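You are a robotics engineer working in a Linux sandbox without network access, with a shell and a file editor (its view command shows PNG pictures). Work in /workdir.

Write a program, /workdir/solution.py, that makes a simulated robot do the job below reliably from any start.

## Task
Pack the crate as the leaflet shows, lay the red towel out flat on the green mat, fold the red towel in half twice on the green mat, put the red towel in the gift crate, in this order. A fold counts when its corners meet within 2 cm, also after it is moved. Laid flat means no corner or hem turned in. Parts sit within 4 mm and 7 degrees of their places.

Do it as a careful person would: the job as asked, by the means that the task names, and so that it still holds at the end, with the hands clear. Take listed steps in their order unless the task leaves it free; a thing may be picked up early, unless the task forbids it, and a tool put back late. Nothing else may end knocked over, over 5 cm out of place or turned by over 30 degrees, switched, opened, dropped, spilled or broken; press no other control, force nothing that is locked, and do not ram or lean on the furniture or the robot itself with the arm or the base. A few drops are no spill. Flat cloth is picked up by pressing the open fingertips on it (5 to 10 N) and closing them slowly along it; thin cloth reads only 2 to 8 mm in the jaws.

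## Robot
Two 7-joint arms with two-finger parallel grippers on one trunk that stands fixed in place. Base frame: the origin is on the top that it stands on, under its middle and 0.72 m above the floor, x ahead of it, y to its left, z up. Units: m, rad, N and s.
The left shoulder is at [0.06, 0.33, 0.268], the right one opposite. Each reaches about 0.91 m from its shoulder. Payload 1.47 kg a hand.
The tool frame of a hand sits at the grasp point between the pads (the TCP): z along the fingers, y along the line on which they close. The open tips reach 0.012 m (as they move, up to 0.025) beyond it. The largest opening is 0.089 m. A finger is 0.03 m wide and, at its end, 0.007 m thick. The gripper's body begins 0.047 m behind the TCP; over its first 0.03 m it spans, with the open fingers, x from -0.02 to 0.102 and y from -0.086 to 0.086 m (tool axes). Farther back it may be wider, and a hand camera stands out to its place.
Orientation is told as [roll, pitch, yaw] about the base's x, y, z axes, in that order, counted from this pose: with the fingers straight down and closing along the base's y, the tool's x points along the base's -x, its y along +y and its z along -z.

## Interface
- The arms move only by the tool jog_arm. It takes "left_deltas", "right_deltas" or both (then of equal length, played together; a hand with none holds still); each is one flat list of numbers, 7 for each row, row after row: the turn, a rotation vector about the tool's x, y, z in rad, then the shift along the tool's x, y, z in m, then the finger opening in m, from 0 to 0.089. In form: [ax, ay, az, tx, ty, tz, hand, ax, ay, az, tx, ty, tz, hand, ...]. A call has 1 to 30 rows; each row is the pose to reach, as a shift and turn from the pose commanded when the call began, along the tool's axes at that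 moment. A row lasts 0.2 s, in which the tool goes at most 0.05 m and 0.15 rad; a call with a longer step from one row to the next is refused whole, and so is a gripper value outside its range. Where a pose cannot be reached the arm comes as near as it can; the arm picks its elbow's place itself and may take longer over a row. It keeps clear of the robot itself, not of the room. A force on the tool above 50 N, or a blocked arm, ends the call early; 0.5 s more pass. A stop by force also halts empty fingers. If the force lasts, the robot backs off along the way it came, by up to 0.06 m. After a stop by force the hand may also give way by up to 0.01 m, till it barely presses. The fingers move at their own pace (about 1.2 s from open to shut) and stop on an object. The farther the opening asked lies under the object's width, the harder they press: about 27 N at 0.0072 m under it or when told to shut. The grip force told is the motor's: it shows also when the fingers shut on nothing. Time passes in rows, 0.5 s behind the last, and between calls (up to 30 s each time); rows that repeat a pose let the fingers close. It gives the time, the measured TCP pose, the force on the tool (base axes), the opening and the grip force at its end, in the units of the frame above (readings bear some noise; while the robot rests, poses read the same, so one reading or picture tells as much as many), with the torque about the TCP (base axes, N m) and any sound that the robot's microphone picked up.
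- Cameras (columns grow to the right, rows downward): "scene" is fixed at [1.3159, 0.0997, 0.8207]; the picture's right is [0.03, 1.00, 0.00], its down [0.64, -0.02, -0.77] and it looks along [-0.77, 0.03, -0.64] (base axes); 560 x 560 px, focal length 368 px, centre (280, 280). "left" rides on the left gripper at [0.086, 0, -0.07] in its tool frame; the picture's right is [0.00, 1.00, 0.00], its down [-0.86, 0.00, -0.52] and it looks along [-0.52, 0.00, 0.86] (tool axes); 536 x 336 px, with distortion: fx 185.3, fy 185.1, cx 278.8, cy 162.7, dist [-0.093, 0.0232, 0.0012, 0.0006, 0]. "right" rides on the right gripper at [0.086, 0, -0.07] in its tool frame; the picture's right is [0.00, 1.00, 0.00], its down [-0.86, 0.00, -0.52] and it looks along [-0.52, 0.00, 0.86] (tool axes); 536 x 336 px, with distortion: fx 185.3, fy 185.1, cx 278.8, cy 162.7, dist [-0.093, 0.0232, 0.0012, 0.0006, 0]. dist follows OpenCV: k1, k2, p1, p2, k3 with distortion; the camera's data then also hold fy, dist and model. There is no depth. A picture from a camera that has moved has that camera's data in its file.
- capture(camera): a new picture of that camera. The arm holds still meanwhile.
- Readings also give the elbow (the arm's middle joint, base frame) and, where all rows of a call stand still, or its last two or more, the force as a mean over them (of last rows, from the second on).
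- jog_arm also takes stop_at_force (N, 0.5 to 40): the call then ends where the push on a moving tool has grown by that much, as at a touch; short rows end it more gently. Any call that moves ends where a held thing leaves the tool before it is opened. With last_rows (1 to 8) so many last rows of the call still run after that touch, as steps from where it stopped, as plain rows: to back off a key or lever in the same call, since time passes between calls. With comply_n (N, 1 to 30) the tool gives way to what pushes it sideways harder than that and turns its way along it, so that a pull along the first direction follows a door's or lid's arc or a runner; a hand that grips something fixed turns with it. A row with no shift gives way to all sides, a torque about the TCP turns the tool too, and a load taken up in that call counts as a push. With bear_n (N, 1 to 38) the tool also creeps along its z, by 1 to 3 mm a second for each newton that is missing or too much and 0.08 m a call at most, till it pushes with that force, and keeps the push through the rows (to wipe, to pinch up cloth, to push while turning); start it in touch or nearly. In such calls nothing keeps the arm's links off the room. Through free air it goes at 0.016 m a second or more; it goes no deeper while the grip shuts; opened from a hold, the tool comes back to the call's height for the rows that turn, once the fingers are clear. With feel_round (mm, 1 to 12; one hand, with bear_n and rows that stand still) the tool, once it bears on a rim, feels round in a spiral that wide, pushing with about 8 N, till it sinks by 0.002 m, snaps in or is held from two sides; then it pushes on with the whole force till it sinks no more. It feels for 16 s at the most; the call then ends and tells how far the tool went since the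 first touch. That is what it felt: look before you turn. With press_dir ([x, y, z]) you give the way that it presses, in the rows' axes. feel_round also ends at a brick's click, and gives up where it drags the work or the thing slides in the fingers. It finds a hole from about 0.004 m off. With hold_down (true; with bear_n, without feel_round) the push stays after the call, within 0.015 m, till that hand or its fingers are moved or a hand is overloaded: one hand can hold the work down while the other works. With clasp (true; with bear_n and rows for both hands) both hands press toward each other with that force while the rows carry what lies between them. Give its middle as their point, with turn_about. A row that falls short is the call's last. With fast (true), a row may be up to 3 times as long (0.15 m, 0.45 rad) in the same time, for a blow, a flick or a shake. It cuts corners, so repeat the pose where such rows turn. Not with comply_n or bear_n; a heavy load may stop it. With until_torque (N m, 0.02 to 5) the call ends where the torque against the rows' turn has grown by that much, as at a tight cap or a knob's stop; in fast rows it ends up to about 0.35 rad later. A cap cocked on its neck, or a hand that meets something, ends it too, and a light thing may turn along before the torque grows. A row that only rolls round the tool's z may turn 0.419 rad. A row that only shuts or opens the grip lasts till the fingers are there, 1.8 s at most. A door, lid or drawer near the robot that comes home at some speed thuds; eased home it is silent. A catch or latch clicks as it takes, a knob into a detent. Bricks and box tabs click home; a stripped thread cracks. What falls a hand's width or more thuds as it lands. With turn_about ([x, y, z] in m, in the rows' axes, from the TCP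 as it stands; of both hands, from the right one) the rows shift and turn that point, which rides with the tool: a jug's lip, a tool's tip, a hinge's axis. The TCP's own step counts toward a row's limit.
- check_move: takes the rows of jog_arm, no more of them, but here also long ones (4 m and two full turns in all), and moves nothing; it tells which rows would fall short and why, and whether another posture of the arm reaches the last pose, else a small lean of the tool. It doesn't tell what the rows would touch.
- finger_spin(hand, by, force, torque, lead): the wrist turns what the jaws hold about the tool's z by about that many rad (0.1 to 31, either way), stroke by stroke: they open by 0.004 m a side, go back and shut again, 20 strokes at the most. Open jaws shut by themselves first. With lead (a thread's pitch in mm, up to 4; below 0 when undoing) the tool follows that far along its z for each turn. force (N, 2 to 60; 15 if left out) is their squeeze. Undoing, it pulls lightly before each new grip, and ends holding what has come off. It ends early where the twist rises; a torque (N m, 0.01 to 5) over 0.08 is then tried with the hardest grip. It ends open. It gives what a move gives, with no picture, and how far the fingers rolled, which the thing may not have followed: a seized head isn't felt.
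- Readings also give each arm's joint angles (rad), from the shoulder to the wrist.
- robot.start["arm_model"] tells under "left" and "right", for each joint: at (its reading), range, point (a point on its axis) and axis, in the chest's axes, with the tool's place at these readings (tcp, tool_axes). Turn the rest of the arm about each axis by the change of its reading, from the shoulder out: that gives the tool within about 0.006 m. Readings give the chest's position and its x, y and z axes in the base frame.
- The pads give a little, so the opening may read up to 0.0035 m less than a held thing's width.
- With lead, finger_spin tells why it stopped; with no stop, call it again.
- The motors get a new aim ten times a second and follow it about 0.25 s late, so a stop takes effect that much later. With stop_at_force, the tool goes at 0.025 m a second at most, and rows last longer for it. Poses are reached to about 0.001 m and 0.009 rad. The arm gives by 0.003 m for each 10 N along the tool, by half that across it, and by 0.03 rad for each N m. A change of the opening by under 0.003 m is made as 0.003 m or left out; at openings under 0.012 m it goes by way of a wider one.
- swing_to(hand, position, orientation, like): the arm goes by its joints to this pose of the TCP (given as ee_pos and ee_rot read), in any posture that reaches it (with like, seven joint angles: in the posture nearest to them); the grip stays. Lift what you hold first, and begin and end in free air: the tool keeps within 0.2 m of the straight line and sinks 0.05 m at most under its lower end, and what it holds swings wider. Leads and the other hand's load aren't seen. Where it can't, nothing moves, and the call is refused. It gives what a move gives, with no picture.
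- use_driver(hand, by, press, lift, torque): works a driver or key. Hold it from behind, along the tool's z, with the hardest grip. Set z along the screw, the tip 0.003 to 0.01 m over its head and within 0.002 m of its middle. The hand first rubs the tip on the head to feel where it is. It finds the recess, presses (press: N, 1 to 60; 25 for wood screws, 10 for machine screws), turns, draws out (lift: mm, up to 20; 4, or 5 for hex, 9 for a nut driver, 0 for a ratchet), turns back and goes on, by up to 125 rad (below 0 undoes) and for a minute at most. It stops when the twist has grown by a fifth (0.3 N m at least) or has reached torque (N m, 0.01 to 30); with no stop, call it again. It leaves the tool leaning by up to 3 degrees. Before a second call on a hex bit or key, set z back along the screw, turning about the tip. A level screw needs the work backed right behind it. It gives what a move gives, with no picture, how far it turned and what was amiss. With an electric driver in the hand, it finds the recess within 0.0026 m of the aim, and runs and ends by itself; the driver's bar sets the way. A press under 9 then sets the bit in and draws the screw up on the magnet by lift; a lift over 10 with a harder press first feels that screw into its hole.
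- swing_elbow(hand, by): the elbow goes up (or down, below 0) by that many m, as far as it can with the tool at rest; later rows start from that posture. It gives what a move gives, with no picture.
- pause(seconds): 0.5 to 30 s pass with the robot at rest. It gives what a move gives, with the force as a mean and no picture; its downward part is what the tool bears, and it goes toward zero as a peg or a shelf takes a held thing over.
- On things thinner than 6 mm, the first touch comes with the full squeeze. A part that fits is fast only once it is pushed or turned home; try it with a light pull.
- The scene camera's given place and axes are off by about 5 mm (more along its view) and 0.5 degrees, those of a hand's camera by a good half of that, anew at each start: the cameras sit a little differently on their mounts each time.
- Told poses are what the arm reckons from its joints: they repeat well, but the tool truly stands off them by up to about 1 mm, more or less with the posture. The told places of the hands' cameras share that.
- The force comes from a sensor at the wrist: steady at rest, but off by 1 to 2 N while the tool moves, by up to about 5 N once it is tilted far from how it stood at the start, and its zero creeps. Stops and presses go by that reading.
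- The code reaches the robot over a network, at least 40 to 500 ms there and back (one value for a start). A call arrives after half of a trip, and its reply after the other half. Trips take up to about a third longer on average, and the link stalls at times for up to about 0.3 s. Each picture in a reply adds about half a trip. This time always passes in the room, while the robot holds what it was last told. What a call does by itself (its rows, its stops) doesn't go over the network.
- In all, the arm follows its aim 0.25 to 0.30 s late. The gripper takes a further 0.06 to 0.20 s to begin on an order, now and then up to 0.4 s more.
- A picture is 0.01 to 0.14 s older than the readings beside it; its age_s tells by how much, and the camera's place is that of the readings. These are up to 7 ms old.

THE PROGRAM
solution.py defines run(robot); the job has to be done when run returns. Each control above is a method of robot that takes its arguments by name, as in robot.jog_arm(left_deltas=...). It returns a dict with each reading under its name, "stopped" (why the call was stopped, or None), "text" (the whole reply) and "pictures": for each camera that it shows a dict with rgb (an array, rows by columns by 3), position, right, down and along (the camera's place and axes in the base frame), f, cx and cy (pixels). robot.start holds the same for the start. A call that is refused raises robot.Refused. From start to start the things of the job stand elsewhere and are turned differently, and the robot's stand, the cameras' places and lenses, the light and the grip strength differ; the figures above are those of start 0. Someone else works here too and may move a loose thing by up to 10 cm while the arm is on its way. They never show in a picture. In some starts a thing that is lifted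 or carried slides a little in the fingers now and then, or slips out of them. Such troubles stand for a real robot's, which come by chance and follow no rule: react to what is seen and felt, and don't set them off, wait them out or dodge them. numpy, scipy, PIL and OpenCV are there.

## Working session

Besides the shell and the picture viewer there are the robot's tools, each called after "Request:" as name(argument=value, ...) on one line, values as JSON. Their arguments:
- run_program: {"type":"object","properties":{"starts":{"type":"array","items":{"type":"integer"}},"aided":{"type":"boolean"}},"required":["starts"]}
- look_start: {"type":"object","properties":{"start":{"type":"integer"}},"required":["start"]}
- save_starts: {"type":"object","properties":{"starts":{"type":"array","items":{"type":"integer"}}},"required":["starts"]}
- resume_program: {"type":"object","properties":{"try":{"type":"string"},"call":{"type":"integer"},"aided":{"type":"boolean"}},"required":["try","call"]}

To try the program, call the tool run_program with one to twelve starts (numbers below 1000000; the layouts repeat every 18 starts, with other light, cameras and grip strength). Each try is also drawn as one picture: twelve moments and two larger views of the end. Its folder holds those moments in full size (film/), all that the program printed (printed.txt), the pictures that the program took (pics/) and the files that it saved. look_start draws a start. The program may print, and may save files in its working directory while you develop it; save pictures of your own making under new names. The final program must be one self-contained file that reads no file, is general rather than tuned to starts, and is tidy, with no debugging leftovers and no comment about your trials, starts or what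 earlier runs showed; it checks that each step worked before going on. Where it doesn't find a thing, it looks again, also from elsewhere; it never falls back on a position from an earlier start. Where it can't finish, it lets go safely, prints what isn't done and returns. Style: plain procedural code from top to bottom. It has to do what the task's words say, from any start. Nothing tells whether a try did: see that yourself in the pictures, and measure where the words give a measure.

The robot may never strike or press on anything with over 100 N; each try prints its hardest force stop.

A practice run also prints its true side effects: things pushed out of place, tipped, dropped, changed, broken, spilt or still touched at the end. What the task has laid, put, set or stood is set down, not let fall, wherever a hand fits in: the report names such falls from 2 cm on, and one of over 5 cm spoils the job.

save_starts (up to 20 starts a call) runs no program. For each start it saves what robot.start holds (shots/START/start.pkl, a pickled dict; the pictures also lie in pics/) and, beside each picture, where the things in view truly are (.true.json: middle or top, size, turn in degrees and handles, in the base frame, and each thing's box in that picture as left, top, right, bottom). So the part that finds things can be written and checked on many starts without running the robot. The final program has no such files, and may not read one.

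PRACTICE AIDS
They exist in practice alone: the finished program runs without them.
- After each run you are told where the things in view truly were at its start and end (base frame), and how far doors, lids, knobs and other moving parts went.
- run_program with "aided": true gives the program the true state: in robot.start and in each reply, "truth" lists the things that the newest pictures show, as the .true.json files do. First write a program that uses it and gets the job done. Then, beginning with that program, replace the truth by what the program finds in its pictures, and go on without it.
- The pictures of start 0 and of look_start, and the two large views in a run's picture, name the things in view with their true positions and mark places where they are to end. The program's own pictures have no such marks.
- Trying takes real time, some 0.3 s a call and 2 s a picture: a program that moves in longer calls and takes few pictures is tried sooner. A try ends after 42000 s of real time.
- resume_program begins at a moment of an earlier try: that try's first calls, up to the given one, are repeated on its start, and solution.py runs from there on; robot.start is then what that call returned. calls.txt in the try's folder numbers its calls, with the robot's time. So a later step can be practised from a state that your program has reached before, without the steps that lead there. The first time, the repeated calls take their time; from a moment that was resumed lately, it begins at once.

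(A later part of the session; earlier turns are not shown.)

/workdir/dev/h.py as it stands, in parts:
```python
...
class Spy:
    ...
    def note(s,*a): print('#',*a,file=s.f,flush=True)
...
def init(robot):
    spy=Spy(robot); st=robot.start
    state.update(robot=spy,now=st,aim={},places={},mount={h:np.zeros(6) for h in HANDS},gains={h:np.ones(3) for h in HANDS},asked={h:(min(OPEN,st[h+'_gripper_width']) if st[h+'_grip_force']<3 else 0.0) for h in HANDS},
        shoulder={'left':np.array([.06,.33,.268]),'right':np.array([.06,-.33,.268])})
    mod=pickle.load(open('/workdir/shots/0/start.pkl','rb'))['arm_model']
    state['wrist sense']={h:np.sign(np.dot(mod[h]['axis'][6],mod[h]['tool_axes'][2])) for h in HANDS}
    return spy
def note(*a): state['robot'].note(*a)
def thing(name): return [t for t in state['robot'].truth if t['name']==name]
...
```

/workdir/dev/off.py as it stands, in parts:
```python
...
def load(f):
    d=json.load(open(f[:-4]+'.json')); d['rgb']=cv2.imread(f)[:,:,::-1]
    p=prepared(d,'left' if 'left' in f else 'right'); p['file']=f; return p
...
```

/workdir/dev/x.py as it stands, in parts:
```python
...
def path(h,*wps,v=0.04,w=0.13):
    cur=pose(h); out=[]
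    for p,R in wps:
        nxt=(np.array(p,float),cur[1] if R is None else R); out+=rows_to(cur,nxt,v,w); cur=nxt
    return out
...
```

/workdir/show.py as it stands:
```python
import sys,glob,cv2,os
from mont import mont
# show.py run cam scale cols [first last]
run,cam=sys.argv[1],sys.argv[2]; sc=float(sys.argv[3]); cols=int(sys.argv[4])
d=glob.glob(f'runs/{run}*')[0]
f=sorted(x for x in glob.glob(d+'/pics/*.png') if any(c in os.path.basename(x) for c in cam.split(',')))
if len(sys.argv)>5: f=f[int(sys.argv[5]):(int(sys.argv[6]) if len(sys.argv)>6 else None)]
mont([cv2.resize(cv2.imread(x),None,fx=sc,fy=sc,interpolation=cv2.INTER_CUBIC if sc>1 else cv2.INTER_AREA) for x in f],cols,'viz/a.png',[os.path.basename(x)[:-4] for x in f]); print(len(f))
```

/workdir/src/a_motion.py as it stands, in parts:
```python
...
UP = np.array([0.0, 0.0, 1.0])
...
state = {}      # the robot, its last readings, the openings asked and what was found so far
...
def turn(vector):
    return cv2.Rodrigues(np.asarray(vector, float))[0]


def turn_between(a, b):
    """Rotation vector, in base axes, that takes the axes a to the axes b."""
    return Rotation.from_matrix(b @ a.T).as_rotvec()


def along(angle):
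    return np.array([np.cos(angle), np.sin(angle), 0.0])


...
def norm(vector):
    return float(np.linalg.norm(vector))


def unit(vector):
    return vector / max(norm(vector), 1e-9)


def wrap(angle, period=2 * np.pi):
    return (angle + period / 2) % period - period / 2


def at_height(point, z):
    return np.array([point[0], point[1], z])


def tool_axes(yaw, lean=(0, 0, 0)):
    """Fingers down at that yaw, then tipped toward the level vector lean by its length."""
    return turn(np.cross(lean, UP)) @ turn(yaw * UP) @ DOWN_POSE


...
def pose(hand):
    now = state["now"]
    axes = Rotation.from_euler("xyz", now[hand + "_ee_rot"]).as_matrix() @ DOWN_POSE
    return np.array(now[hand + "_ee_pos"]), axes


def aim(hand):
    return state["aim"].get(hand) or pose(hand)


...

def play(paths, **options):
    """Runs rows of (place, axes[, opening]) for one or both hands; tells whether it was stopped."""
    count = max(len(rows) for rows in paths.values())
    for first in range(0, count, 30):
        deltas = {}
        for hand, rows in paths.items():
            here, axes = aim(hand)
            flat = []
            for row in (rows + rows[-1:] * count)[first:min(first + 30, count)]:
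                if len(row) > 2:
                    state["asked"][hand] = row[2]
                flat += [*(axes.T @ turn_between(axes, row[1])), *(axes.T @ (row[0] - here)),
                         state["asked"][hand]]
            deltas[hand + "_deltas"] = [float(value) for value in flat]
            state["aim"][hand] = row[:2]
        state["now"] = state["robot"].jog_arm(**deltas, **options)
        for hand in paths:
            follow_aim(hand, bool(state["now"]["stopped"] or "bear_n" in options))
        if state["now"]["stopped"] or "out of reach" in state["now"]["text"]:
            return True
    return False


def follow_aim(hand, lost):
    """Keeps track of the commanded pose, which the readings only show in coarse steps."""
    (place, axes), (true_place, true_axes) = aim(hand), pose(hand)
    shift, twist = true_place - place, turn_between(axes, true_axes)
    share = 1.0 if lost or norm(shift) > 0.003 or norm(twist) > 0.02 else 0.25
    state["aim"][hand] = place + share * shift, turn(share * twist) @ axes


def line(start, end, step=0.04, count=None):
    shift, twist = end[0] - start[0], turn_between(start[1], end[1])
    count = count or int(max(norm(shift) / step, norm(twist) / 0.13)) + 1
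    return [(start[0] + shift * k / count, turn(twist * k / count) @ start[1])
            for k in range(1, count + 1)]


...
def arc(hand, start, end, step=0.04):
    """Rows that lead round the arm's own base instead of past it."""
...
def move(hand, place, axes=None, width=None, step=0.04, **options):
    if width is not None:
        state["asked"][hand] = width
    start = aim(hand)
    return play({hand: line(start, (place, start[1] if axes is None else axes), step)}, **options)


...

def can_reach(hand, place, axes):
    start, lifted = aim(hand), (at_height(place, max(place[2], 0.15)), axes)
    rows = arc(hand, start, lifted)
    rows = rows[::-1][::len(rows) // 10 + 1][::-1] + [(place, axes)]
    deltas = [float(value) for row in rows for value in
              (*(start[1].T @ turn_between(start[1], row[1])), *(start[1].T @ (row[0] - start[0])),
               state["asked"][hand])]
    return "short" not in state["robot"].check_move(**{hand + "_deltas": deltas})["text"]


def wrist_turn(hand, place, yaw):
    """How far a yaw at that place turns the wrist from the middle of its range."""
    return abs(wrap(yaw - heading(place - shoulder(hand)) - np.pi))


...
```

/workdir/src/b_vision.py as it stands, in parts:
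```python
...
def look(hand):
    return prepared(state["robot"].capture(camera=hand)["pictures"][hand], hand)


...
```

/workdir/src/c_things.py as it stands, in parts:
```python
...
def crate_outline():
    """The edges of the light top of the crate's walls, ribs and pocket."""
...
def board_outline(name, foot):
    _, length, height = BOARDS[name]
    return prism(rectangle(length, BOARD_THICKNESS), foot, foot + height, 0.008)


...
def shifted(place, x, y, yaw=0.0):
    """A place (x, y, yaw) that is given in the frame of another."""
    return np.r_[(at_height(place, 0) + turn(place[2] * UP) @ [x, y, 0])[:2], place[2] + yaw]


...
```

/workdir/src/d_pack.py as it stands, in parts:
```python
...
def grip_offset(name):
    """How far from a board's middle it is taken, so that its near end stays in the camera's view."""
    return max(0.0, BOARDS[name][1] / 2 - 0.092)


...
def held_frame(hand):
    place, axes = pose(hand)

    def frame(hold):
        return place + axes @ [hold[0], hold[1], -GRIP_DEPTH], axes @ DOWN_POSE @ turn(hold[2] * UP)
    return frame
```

```bash
cd /workdir && cat dev/x.py; cat runs/019_start0/log.txt | tail -30; cat mont.py; cat shots/0/pics/*scene*.true.json | head -c 6000
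```

```text
import numpy as np, time, json
from scipy.spatial.transform import Rotation as Rot
np.set_printoptions(precision=4,suppress=True,linewidth=160)
R0=np.diag([-1.,1,-1]); UP=np.array([0,0,1.])
S={}
SH={'left':np.array([.06,.33,.268]),'right':np.array([.06,-.33,.268])}
def init(robot):
    S['robot']=robot; S['r']=robot.start; S['w']={h:min(0.089,robot.start[h+'_gripper_width']) if robot.start[h+'_grip_force']<3 else 0.0 for h in('left','right')}
    S['truth']=robot.start.get('truth')
def rot(yaw,pitch=0,roll=0):
    "yaw, then pitch (+: camera looks more straight down), roll about own axes"
    return Rot.from_euler('xyz',[roll,pitch,yaw]).as_matrix()@R0
def rotd(yaw,pitch=0,roll=0): return rot(*np.radians([yaw,pitch,roll]))
def pose(h):
    r=S['r']; return np.array(r[h+'_ee_pos']),Rot.from_euler('xyz',r[h+'_ee_rot']).as_matrix()@R0
def rows_to(a,b,v=0.04,w=0.13,n=None):
    d=np.array(b[0])-a[0]; t=Rot.from_matrix(a[1].T@b[1]).as_rotvec()
    n=n or int(max(np.linalg.norm(d)/v,np.linalg.norm(t)/w))+1
    return [(a[0]+d*k/n,a[1]@Rot.from_rotvec(t*k/n).as_matrix()) for k in range(1,n+1)]
def send(paths,**kw):
    n=max(len(p) for p in paths.values())
    for i in range(0,n,30):
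        args={}
        for h,path in paths.items():
            path=path+[path[-1]]*(n-len(path))
            p0,Rc=pose(h); out=[]
            for row in path[i:i+30]:
                w=row[2] if len(row)>2 else S['w'][h]
                out+=list(Rot.from_matrix(Rc.T@row[1]).as_rotvec())+list(Rc.T@(row[0]-p0))+[w]
                S['w'][h]=w
            args[h+'_deltas']=[float(x) for x in out]
        t=time.time()
        r=S['robot'].jog_arm(**args,**kw); S['r']=r
        extra=[l for l in r['text'].split('\n') if not l.startswith(('time_s','left_','right_','chest','left joints','right joints'))]
        for h in paths:
            print(f"t={r['time_s']} ({time.time()-t:.1f}) {h} p={r[h+'_ee_pos']} rot={r[h+'_ee_rot']} F={r[h+'_force']} w={r[h+'_gripper_width']} g={r[h+'_grip_force']} q={r[h+'_joint angles']}",extra or '')
        if r['stopped']: break
    return r
def path(h,*wps,v=0.04,w=0.13):
    cur=pose(h); out=[]
    for p,R in wps:
        nxt=(np.array(p,float),cur[1] if R is None else R); out+=rows_to(cur,nxt,v,w); cur=nxt
    return out
def move(h,p,R=None,v=0.04,width=None,**kw):
    if width is not None: S['w'][h]=width
    return send({h:path(h,(p,R),v=v)},**kw)
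def move2(pl,Rl,pr,Rr,v=0.04,**kw):
    a=path('left',(pl,Rl),v=v); b=path('right',(pr,Rr),v=v); n=max(len(a),len(b))
    return send({'left':rows_to(pose('left'),a[-1],n=n),'right':rows_to(pose('right'),b[-1],n=n)},**kw)
def grip(h,w,n=1,**kw):
    p,R=pose(h); w0=S['r'][h+'_gripper_width']
    return send({h:[(p,R,w0+(w-w0)*k/n if k<n else w) for k in range(1,n+1)]},**kw)
def swing(h,p,R,like=None):
    kw={'like':[float(x) for x in like]} if like is not None else {}
    r=S['robot'].swing_to(hand=h,position=[float(x) for x in p],orientation=[float(x) for x in Rot.from_matrix(R@R0).as_euler('xyz')],**kw); S['r']=r
    print(f"swing t={r['time_s']} {h} p={r[h+'_ee_pos']} rot={r[h+'_ee_rot']} q={r[h+'_joint angles']}",r['stopped'])
def cap(c):
    r=S['robot'].capture(camera=c)
    if 'truth' in r: S['truth']=r['truth']
    return r['pictures'][c]
def thing(name):
    return [t for t in S['truth'] if t['name']==name]
def towel(c='scene'):
    cap(c); t=thing('red towel')
    if t: print('TOWEL',{k:v for k,v in t[0].items() if k!='name'}); return t[0]
s_=np.sqrt(.5); U=np.array([-s_,s_,0]); V=np.array([s_,s_,0]); MAT=np.array([0.29,0.368,0.003])
def M(u,v,z=0.): return MAT+u*U+v*V+z*UP
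def toM(p): d=np.array(p)-MAT; return np.array([d@U,d@V,d[2]])
def look(z=0.17):
    move('left',M(0,0.0,z+0.03),rotd(-135,20),width=0.089); t=towel('left')
    print('corners uvz',np.array([toM(c) for c in t['own_corners']]).round(3).tolist(),t['lies_open']); return t
def pinch(h,p,R,w=0.05,f=7,n=10):
    p=np.array(p)
    move(h,[p[0],p[1],0.09],R,width=w)
    move(h,[p[0],p[1],0.035],R)
    q,R=pose(h)
    send({h:[(q,R,w)]*8+[(q,R,w*(1-k/n)) for k in range(1,n+1)]},bear_n=f)
from dev.kin import load_arms,posture,fk,ik,turn
def ori(yaw,lean=0,toward=0):
    "degrees; fingers point `lean` off the vertical, toward base heading `toward`"
    t=np.radians(toward)
    return turn(np.radians(lean)*np.array([np.sin(t),-np.cos(t),0]))@rotd(yaw)
def sw(h,p,R):
    load_arms(S['robot'].start) if 'arm_model' in S['robot'].start else load_arms(__import__('pickle').load(open('/workdir/shots/0/start.pkl','rb')))
    q,e=posture(h,np.array(p,float),R); print('posture',q,round(e,4))
    swing(h,p,R,q)
def uvz(t): print('corners uvz',np.array([toM(c) for c in t['own_corners']]).round(3).tolist(),t['lies_open'],'top',t['top_z'])
def towel(c='scene'):
    cap(c); t=thing('red towel')
    if t: uvz(t[0]); S['t']=t[0]; return t[0]
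    print('no towel'); return S.get('t')
def look(z=0.17):
    sw('left',M(0,0.0,z+0.03),rotd(-135,20)); 
    if S['w']['left']<0.08: grip('left',0.089)
    return towel('left')
def pinch(h,p,R,w=0.04,f=7,n=8,sw_=True):
    p=np.array(p); 
    if sw_: sw(h,[p[0],p[1],0.10],R)
    move(h,[p[0],p[1],0.032],R,width=w)
    q,R=pose(h)
    send({h:[(q,R,w)]*4+[(q,R,w*(1-k/n)) for k in range(1,n+1)]},bear_n=f)
CAM=np.array([.086,0,-.07])
def view(h,cam,yaw,pitch,swing_=False):
    R=rotd(yaw,pitch); p=np.array(cam)-R@CAM
    if swing_: sw(h,p,R)
    else: move(h,p,R)
    return cap(h)
26 check_move every row is in reach
27 jog_a t=58.2 (3) l n=14 p=[0.0794, 0.6993, 0.1647] r=[0.007, 0.35, 0.785] F=[-0.2, 0.0, 0.0] T=[0.02, -0.02, 0.0] w=0.0888 g=0.0 q=[-2.0, -0.04, 0.6, 2.25, -0.2, 1.22, 2.61]  
28 capture {'camera': 'left'}
# crate [0.0354 0.6569 5.4946] 0.9733009708737864 [-2.6184  2.248  -5.2657  0.674   1.0439 -1.1833] 4
29 check_move left hand would fall short: row 6, 7, 8, 9, 10, 11 (row 6: joint 7 at its end (1 is at the shoulder); short by 0.033 m and 2.042 rad; another posture of the arm reaches the last pose)
30 check_move left hand would fall short: row 7, 8, 9, 10, 11 (row 7: joint 7 at its end (1 is at the shoulder); short by 0.041 m and 2.635 rad; another posture of the arm reaches the last pose)
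31 check_move every row is in reach
32 jog_a t=68.5 (4) l n=30 p=[0.4583, 0.0369, 0.1439] r=[-0.002, 0.351, -2.349] F=[0.0, 0.3, 0.1] T=[-0.06, 0.01, 0.0] w=0.0888 g=0.1 q=[-0.34, 0.49, 1.24, 2.04, -0.91, 1.17, 2.14]  
33 swing t=70.1 (1) l n=0 p=[0.4583, 0.037, 0.1442] r=[-0.002, 0.351, -2.349] F=[0.0, 0.1, 0.1] T=[-0.04, 0.0, 0.0] w=0.0888 g=0.0 q=[0.05, 0.26, 0.76, 2.07, -0.64, 1.0, 1.98] {'by': 0.3} ['left hand out of reach, approached as far as the arm can: row 1']
34 capture {'camera': 'left'}
# long divider [0.5445 0.0566 0.7827] 0.927536231884058
# first short divider [0.4272 0.1107 0.806 ] 0.8333333333333334
# first short divider [0.4702 0.068  0.7922] 1.0
# notch 104.513336 164.81972
# notch 195.40497 210.06795
# greeting board [0.5267 0.1645 2.3494] 0.7045454545454546
35 jog_a t=73.6 (2) l n=8 p=[0.5623, 0.0725, 0.1012] r=[0.004, 0.0, -2.362] F=[-0.1, 0.2, 0.0] T=[-0.02, 0.0, 0.0] w=0.0244 g=0.0 q=[-0.11, 0.56, 0.67, 1.8, -0.42, 0.93, 1.53]  
36 swing t=75.0 (1) l n=0 p=[0.5627, 0.0726, 0.1011] r=[0.002, 0.0, -2.36] F=[0.0, 0.1, 0.1] T=[-0.01, 0.01, 0.0] w=0.0244 g=0.0 q=[0.04, 0.51, 0.5, 1.8, -0.3, 0.9, 1.45] {'by': 0.3} ['left hand out of reach, approached as far as the arm can: row 1']
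37 capture {'camera': 'left'}
# long divider [0.544  0.0561 0.7812] 1.0
38 jog_a t=76.9 (1) l n=2 p=[0.5619, 0.075, 0.0537] r=[0.002, 0.0, -2.36] F=[-0.2, 0.0, 0.2] T=[0.0, -0.03, 0.0] w=0.0244 g=0.0 q=[0.06, 0.58, 0.46, 1.83, -0.35, 0.8, 1.48]  
39 jog_a t=78.6 (1) l n=1 p=[0.5617, 0.0748, 0.0537] r=[0.004, 0.0, -2.36] F=[0.3, -0.6, -0.1] T=[0.01, -0.04, 0.03] w=0.0039 g=24.6 q=[0.06, 0.58, 0.46, 1.84, -0.35, 0.8, 1.48]  
40 capture {'camera': 'left'}
# hold [-25.6591   0.4993  -4.4073] 1.0
41 jog_a t=86.2 (7) l n=30 p=[0.1442, 0.6894, 0.192] r=[-0.002, 0.005, -1.124] F=[-0.1, 0.1, 0.2] T=[0.0, 0.0, 0.0] w=0.0039 g=25.3 q=[-1.03, -0.31, -0.29, 2.45, -0.11, 0.99, 0.77]  
42 jog_a t=90.0 (4) l n=10 p=[-0.0204, 0.6372, 0.0944] r=[0.004, 0.004, -0.791] F=[-0.2, -0.1, -0.3] T=[0.03, -0.02, 0.0] w=0.0039 g=24.8 q=[-1.29, -0.33, -0.57, 2.76, -0.28, 0.68, 0.73]  
43 capture {'camera': 'left'}
# hold [-25.669    0.3866  -2.557 ] 1.0
# crate [0.0355 0.6569 5.4929] 0.8877551020408163
44 jog_a t=91.8 (1) l n=1 p=[-0.0204, 0.6371, 0.0944] r=[0.004, 0.004, -0.791] F=[-0.2, -0.2, -0.3] T=[0.04, -0.02, 0.0] w=0.0039 g=23.9 q=[-1.29, -0.33, -0.57, 2.76, -0.28, 0.68, 0.73]  
import sys, cv2, numpy as np
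def mont(ims, cols, out, labels=None):
    h=max(i.shape[0] for i in ims); w=max(i.shape[1] for i in ims)
    rows=(len(ims)+cols-1)//cols
    M=np.zeros((rows*h,cols*w,3),np.uint8)
    for k,i in enumerate(ims):
        i=i.copy()
        if i.ndim==2: i=cv2.cvtColor(i,cv2.COLOR_GRAY2BGR)
        if labels: cv2.putText(i,str(labels[k]),(4,16),0,0.55,(0,255,255),2)
        r,c=divmod(k,cols); M[r*h:r*h+i.shape[0],c*w:c*w+i.shape[1]]=i
    cv2.imwrite(out,M)
{"time_s": 0.0, "things": [{"name": "long divider", "centre": [0.544, 0.057, 0.031], "size": [0.234, 0.004, 0.05], "yaw": -135.0, "tilt": 0, "foot_top_z": [0.006, 0.056], "box": [228, 292, 285, 342]}, {"name": "short divider", "centre": [0.47, 0.067, 0.031], "size": [0.088, 0.004, 0.05], "yaw": -135.0, "tilt": 0, "foot_top_z": [0.006, 0.056], "box": [248, 287, 270, 312]}, {"name": "short divider", "centre": [0.428, 0.11, 0.031], "size": [0.088, 0.004, 0.05], "yaw": -135.0, "tilt": 0, "foot_top_z": [0.006, 0.056], "box": [262, 277, 283, 302]}, {"name": "greeting board", "centre": [0.527, 0.166, 0.049], "size": [0.056, 0.004, 0.085], "yaw": 135.0, "tilt": 0, "foot_top_z": [0.006, 0.091], "box": [285, 291, 299, 321]}, {"name": "tea tin", "centre": [0.68, 0.007, 0.035], "size": [0.053, 0.053, 0.07], "yaw": -120.0, "tilt": 0, "foot_top_z": [0.0, 0.07], "box": [225, 336, 247, 368]}, {"name": "candle tin", "centre": [0.754, 0.131, 0.031], "size": [0.053, 0.053, 0.062], "yaw": 161.0, "tilt": 0, "foot_top_z": [0.0, 0.062], "box": [273, 359, 295, 390]}, {"name": "cocoa tin", "centre": [0.668, 0.228, 0.033], "size": [0.053, 0.053, 0.066], "yaw": 122.0, "tilt": 0, "foot_top_z": [0.0, 0.066], "box": [308, 331, 329, 361]}, {"name": "red towel", "centre": [0.336, 0.376, 0.029], "corners": [[0.262, 0.455, 0.024], [0.393, 0.276, 0.004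], [0.435, 0.316, 0.017], [0.306, 0.47, 0.028]], "top_z": 0.073, "own_corners": [[0.353, 0.35, 0.004], [0.265, 0.429, 0.004], [0.355, 0.317, 0.061], [0.426, 0.28, 0.004]], "lies_open": 0.21, "box": [321, 252, 374, 294]}, {"name": "green mat", "top": [0.29, 0.368, 0.003], "size": [0.456, 0.346], "yaw": 135.0}, {"name": "gift crate", "top": [0.064, 0.686, 0.005], "size": [0.232, 0.185], "yaw": 135.0}, {"name": "gift crate leaflet", "centre": [0.383, -0.143, 0.133], "size": [0.42, 0.193, 0.265], "yaw": 133.0, "tilt": 0, "foot_top_z": [0.0, 0.265], "box": [103, 191, 261, 340]}]}
```

View /workdir/start0/pics/000_scene.png

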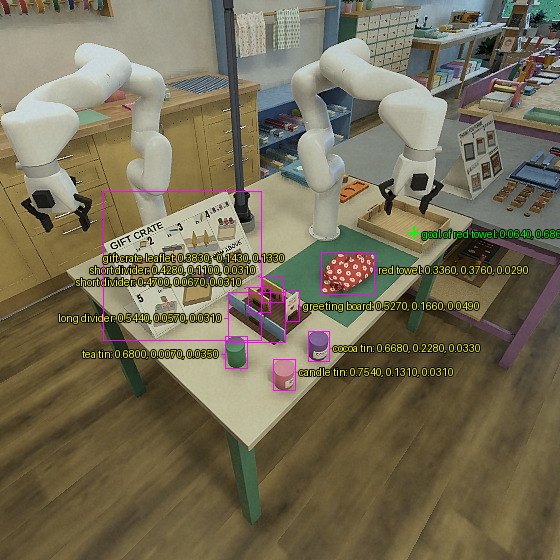

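```bash
cd /workdir && ls viz runs/003_start0/pics runs/004_start0/pics runs/005_start0/pics runs/006_start0/pics | grep -v json; python show.py 019 left 1.0 3 7
```

```text
runs/003_start0/pics:
000_left.png
000_right.png
000_scene.png
006_left.png
009_left.png
013_left.png
019_left.png
023_left.png
027_left.png
028_scene.png

runs/004_start0/pics:
000_left.png
000_right.png
000_scene.png
001_scene.png
003_left.png
006_left.png
008_left.png
012_left.png
015_left.png
017_scene.png
019_scene.png
021_scene.png
022_left.png
026_right.png
027_scene.png

runs/005_start0/pics:
023_scene.png
025_left.png
029_left.png
034_left.png

runs/006_start0/pics:
036_left.png
037_left.png
042_left.png
044_left.png
047_left.png
051_right.png
053_right.png
056_right.png
058_right.png
061_right.png

viz:
a.png
b.png
m0.png
m1.png
6
```

View /workdir/viz/a.png

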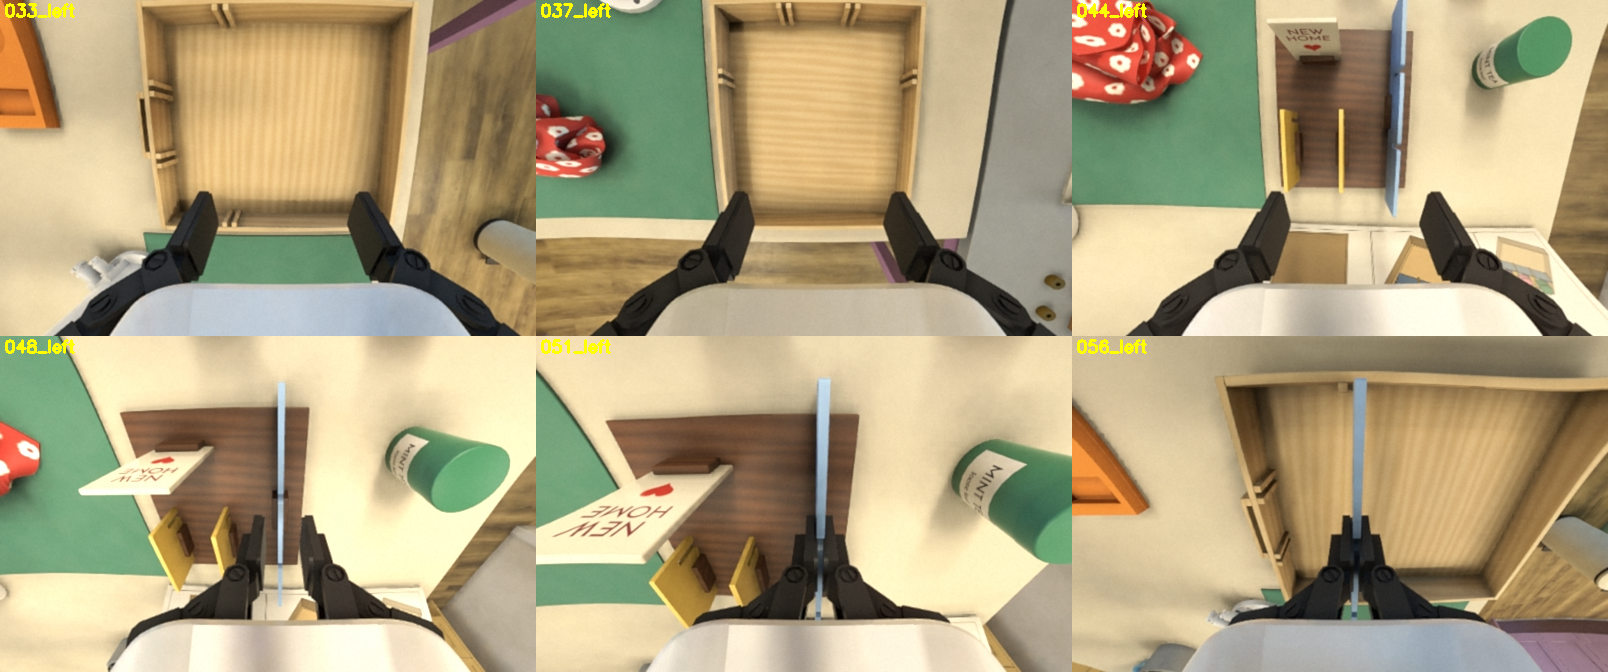

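```bash
cd /workdir && python show.py 006 right 1.5 2 0 4
```

```text
4
```

View /workdir/viz/a.png

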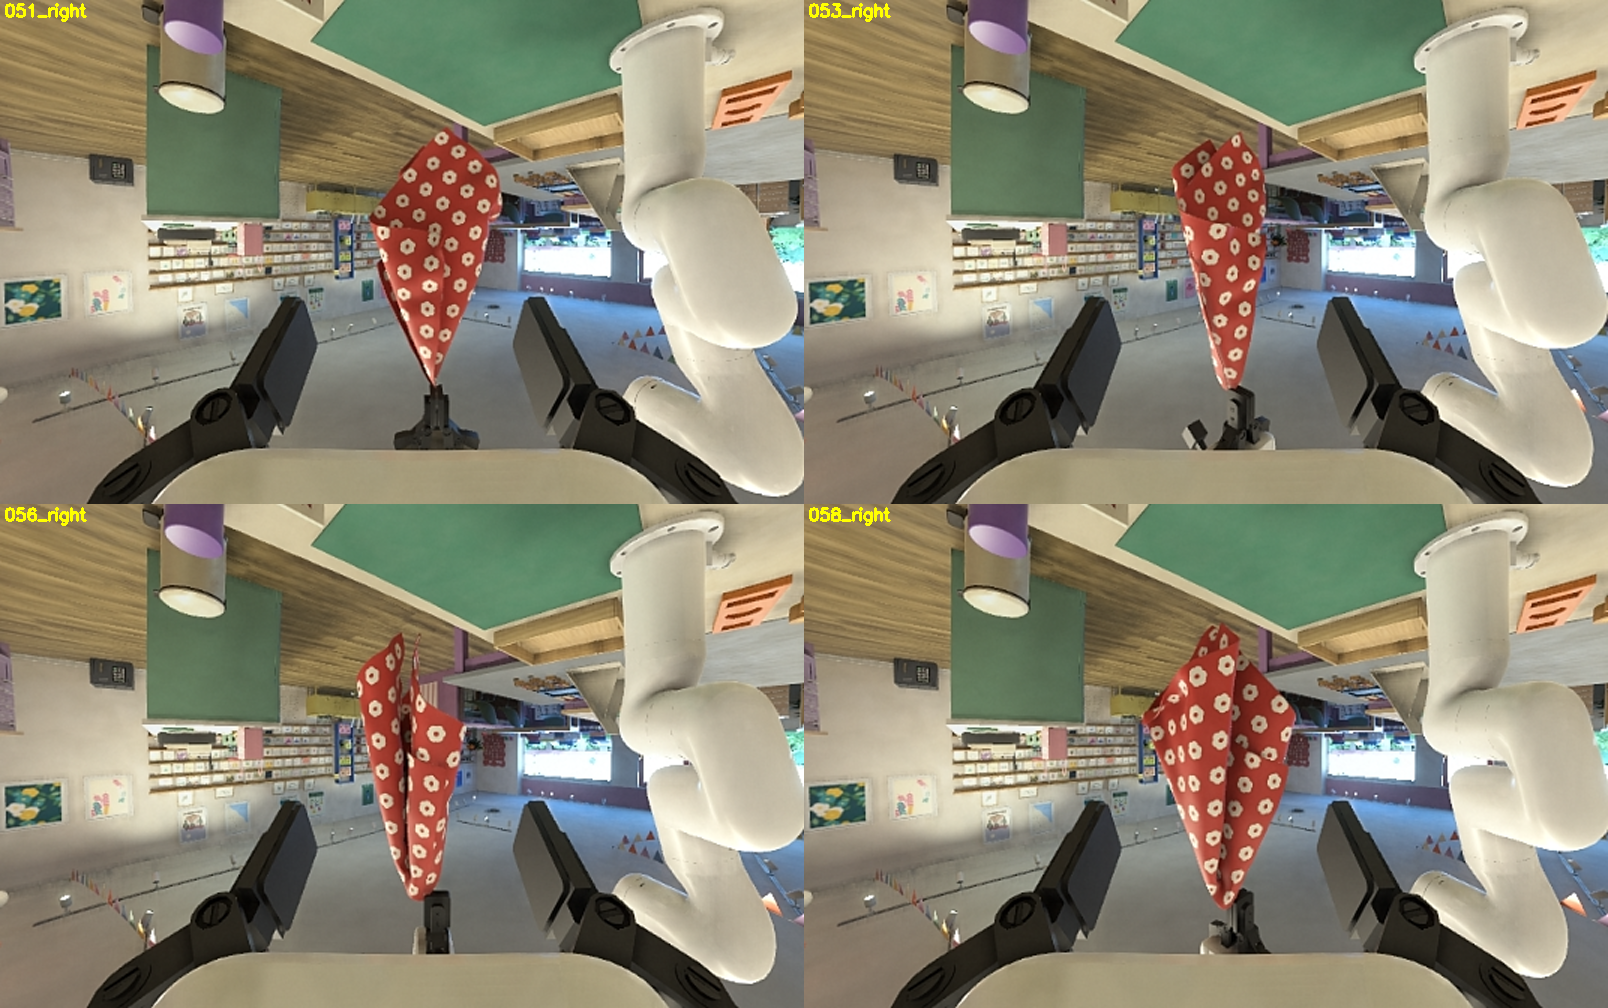

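```bash
cd /workdir && python show.py 003 left 1.5 2 1 7
```

```text
6
```

View /workdir/viz/a.png

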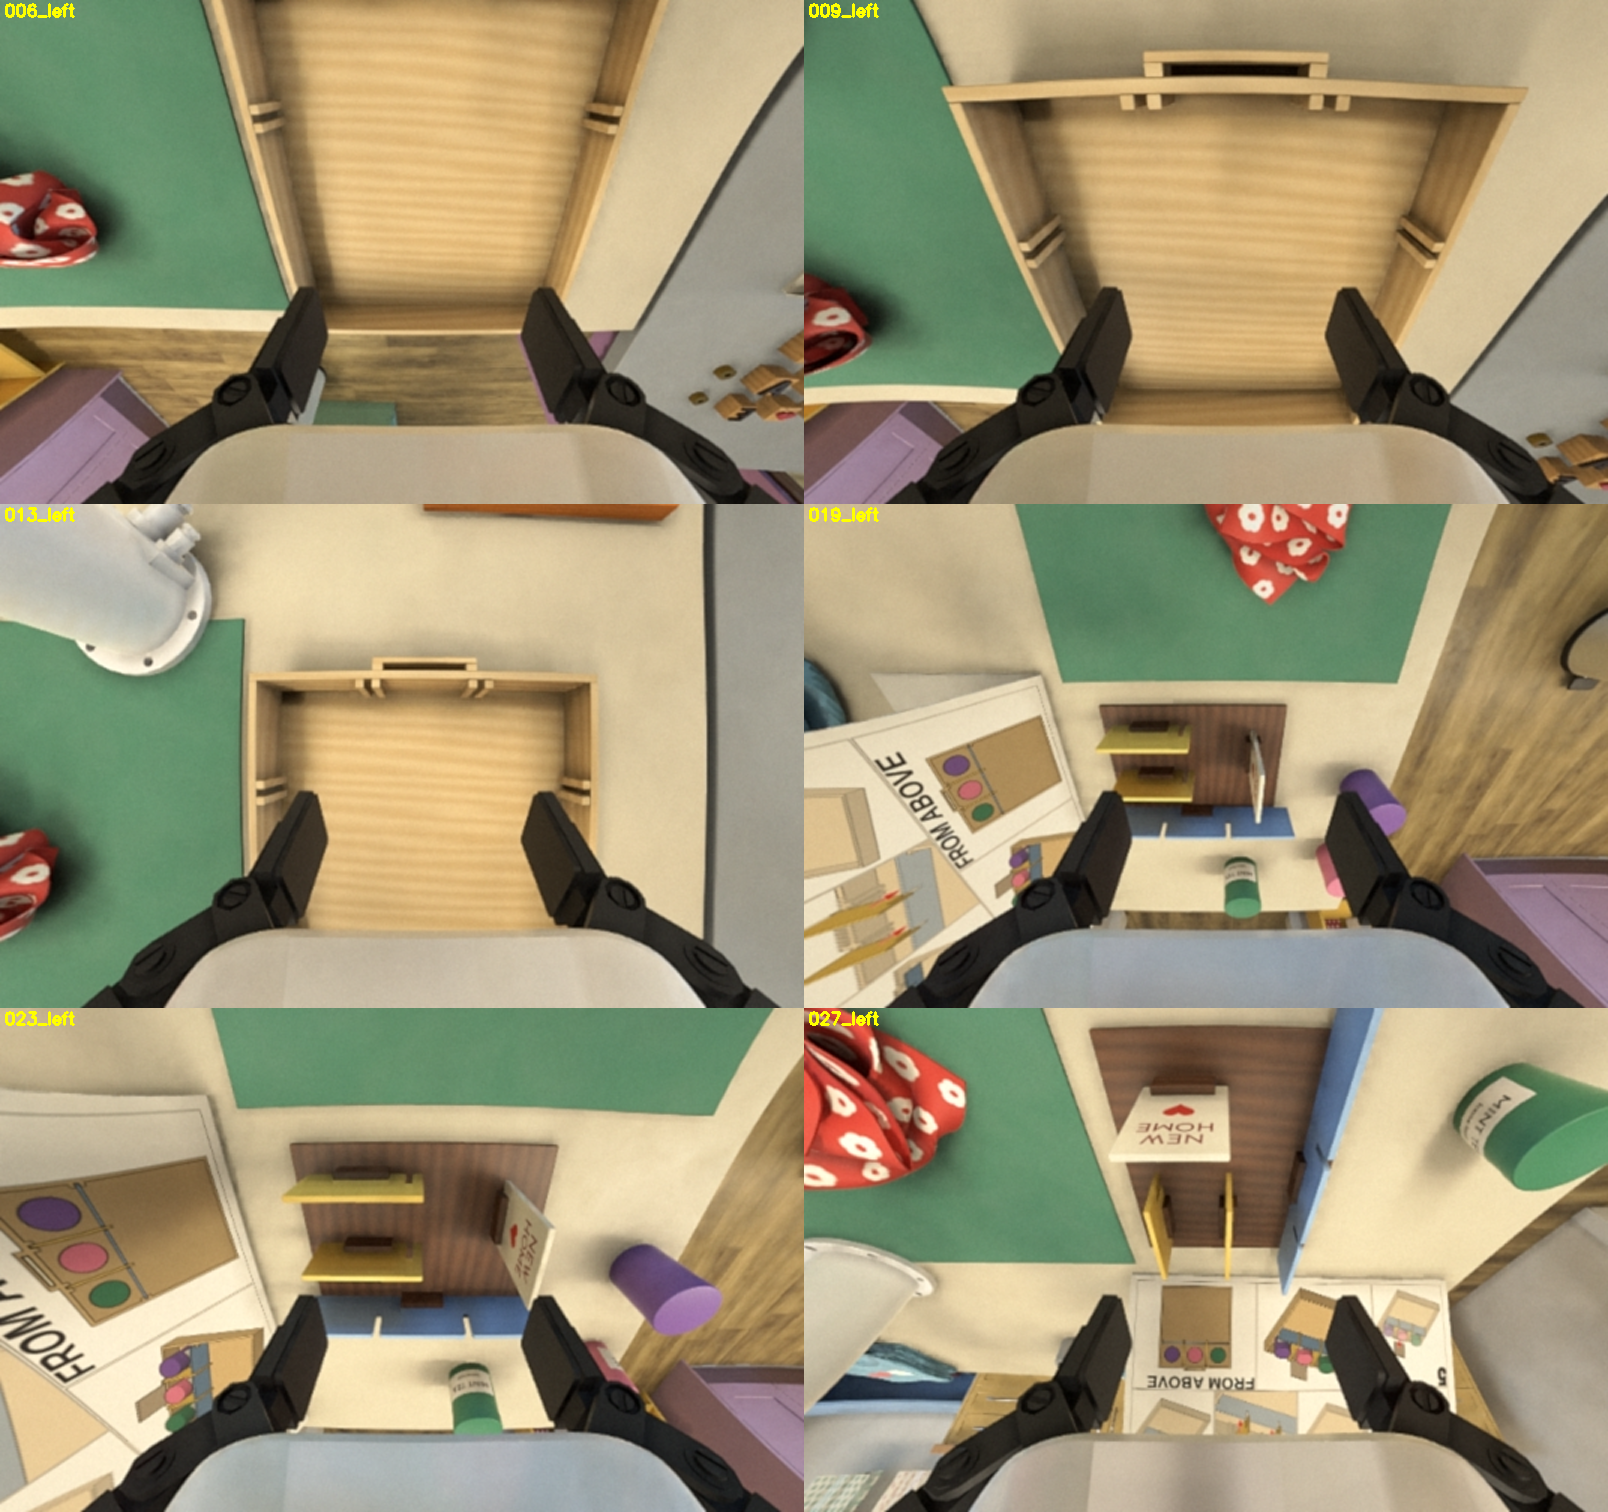

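```bash
cd /workdir && python -c "
import cv2
im=cv2.imread('runs/004_start0/pics/026_right.png'); cv2.imwrite('viz/a.png',cv2.resize(im[::-1,::-1],None,fx=2.2,fy=2.2,interpolation=cv2.INTER_CUBIC))"
```

```text
(no output)
```

View /workdir/viz/a.png

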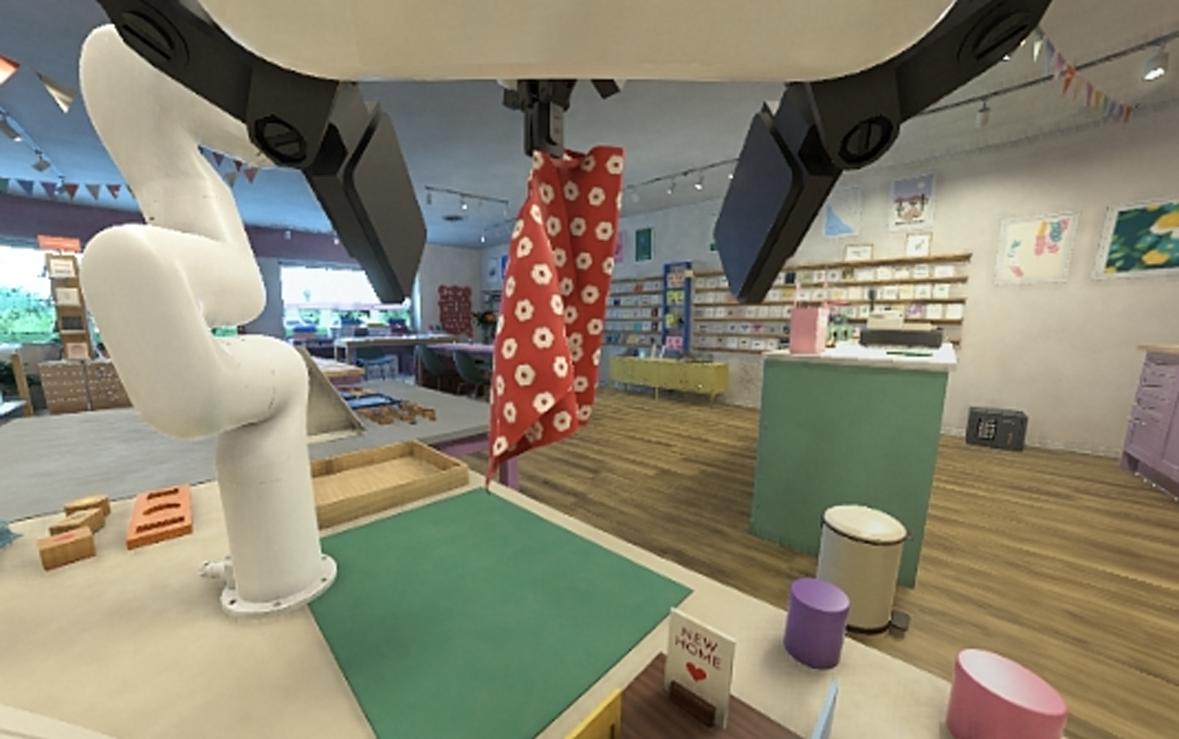

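```bash
cd /workdir && python - <<'E'
import re
s=open('src/a_motion.py').read()
old=s[s.index('def play(paths'):s.index('def follow_aim')]
new='''def deltas(hand, rows):
    """Rows of (place, axes, opening) in the form that the arm takes; turns may pass half a round."""
    (here, axes), flat, last = aim(hand), [], np.zeros(3)
    for place, row_axes, width in rows:
        twist = axes.T @ turn_between(axes, row_axes)
        last = min(twist, twist - 2 * np.pi * unit(twist), key=lambda other: norm(other - last))
        flat += [*last, *(axes.T @ (place - here)), width]
    return {hand + "_deltas": [float(value) for value in flat]}


def play(paths, **options):
    """Runs rows of (place, axes[, opening]) for one or both hands; tells whether it was stopped."""
    count = max(len(rows) for rows in paths.values())
    for first in range(0, count, 30):
        orders = {}
        for hand, rows in paths.items():
            part = []
            for row in (rows + rows[-1:] * count)[first:min(first + 30, count)]:
                if len(row) > 2:
                    state["asked"][hand] = row[2]
                part.append((*row[:2], state["asked"][hand]))
            orders.update(deltas(hand, part))
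            state["aim"][hand] = part[-1][:2]
        state["now"] = state["robot"].jog_arm(**orders, **options)
        for hand in paths:
            follow_aim(hand, bool(state["now"]["stopped"] or "bear_n" in options))
        if state["now"]["stopped"] or "out of reach" in state["now"]["text"]:
            return True
    return False


'''
s=s.replace(old,new)
old=s[s.index('def can_reach'):s.index('def wrist_turn')]
new='''def can_reach(hand, place, axes):
    rows = arc(hand, aim(hand), (at_height(place, max(place[2], 0.15)), axes))
    rows = rows[::-1][::len(rows) // 10 + 1][::-1] + [(place, axes)]
    orders = deltas(hand, [(*row, state["asked"][hand]) for row in rows])
    return "short" not in state["robot"].check_move(**orders)["text"]


'''
s=s.replace(old,new)
open('src/a_motion.py','w').write(s)
E
cat > solution.py <<'E'
import sys; sys.path.insert(0,'/workdir')
from dev.h import *
def run(robot):
    r=init(robot); h='left'; state.update(pickle.load(open('/workdir/dev/state0.pkl','rb'))); state['asked'][h]=0.0
    name='long divider'; out=board_outline(name,-0.05); off=grip_offset(name); hold=np.array([-off,0,0])
    for err in [(0,0,0),(1.2,0,0),(0,1.2,0),(0,0,10),(-1,-1,-5),(0,2,0),(-2,0,0),(0,-2.5,0)]:
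        pic=look(h)
        hold,s=fit([pic],out,'blue',hold,(6,3,1.5),frame=held_frame(h)); c,s2=fit([pic],crate_outline(),'wood',state['crate'],(5,3,2,1.5)); state['crate']=c
        note('TRIAL',err,'hold',hold*1e3,s,'crate',c,s2,thing('gift crate'),thing(name))
        t=shifted(c,*PLACES[name]); t[2]=rad(-45)+wrap(t[2]-rad(-45),np.pi)
        t=shifted(t,*(np.array(err)*1e-3))
        yaw=t[2]-hold[2]; R=tool_axes(yaw); p=at_height(t,0)-(R@[hold[0],hold[1],0])
        z=lambda foot: foot+0.05-GRIP_DEPTH
        rows=line(aim(h),(at_height(p,z(RIM+0.002)),R))*1; rows+=rows[-1:]
        n=30-len(rows)
        for k in range(n):
            rr=0.0008+0.001*k/(n-1)
            rows.append((at_height(p+rr*along(k*2*np.pi/7),z(RIM+0.001-0.006*k/(n-1))),R))
        play({h:rows},stop_at_force=12)
        move(h,at_height(p,z(RIM-0.007)),R)
        look(h); note(thing(name))
        move(h,at_height(p,z(FLOOR-0.003)),R,stop_at_force=6)
        look(h); foot=pose(h)[0][2]-z(0); note('FOOT',foot,thing(name))
        move(h,at_height(p,z(RIM+0.01)),R)
        if foot>0.008:
            q=p+turn(c[2]*UP)@[0,0.05,0]
            move(h,at_height(q,z(RIM+0.01)),R); move(h,at_height(q,z(FLOOR-0.003)),R,stop_at_force=6);look(h); note('LEVEL',pose(h)[0][2]-z(0),thing(name))
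            move(h,at_height(q,z(RIM+0.01)),R);move(h,at_height(p,z(RIM+0.01)),R)
E
```

```text
(no output)
```

Request:
resume_program(try="019_start0", call=44, aided=true)

```text
start 0: the program ran to its end; ended at 241 s after 81 calls; force stops 0; side effects: gc long is still touched; picture: runs/020_start0/film.png
truly, at the start (base frame, m): long divider middle [0.544, 0.057, 0.031], turned -135.0 degrees; short divider middle [0.47, 0.067, 0.031], turned -135.0 degrees; short divider middle [0.428, 0.11, 0.031], turned -135.0 degrees; greeting board middle [0.527, 0.166, 0.049], turned 135.0 degrees; tea tin middle [0.68, 0.007, 0.035], turned -120.0 degrees; candle tin middle [0.754, 0.131, 0.031], turned 161.0 degrees; cocoa tin middle [0.668, 0.228, 0.033], turned 122.0 degrees; red towel middle [0.336, 0.376, 0.029], its own corners [[0.353, 0.35, 0.004], [0.265, 0.429, 0.004], [0.355, 0.317, 0.061], [0.426, 0.28, 0.004]], 21% lying open; green mat top [0.29, 0.368, 0.003], turned 135.0 degrees; gift crate top [0.064, 0.686, 0.005], turned 135.0 degrees; gift crate leaflet middle [0.383, -0.143, 0.133], turned 133.0 degrees
truly, at the end (base frame, m): long divider middle [-0.01, 0.608, 0.073], turned -49.0 degrees; short divider middle [0.47, 0.067, 0.031], turned -135.0 degrees; short divider middle [0.428, 0.11, 0.031], turned -135.0 degrees; greeting board middle [0.527, 0.166, 0.049], turned 135.0 degrees; tea tin middle [0.68, 0.007, 0.035], turned -120.0 degrees; candle tin middle [0.754, 0.131, 0.031], turned 161.0 degrees; cocoa tin middle [0.668, 0.228, 0.033], turned 122.0 degrees; red towel middle [0.336, 0.376, 0.029], its own corners [[0.353, 0.35, 0.004], [0.265, 0.429, 0.004], [0.355, 0.317, 0.061], [0.426, 0.28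, 0.004]], 21% lying open; green mat top [0.29, 0.368, 0.003], turned 135.0 degrees; gift crate top [0.056, 0.663, 0.005], turned 130.0 degrees; gift crate middle [0.022, 0.634, 0.021], turned 130.0 degrees; gift crate leaflet middle [0.383, -0.143, 0.133], turned 133.0 degrees; round stamp middle [-0.403, 0.488, 0.016], turned -45.0 degrees
```

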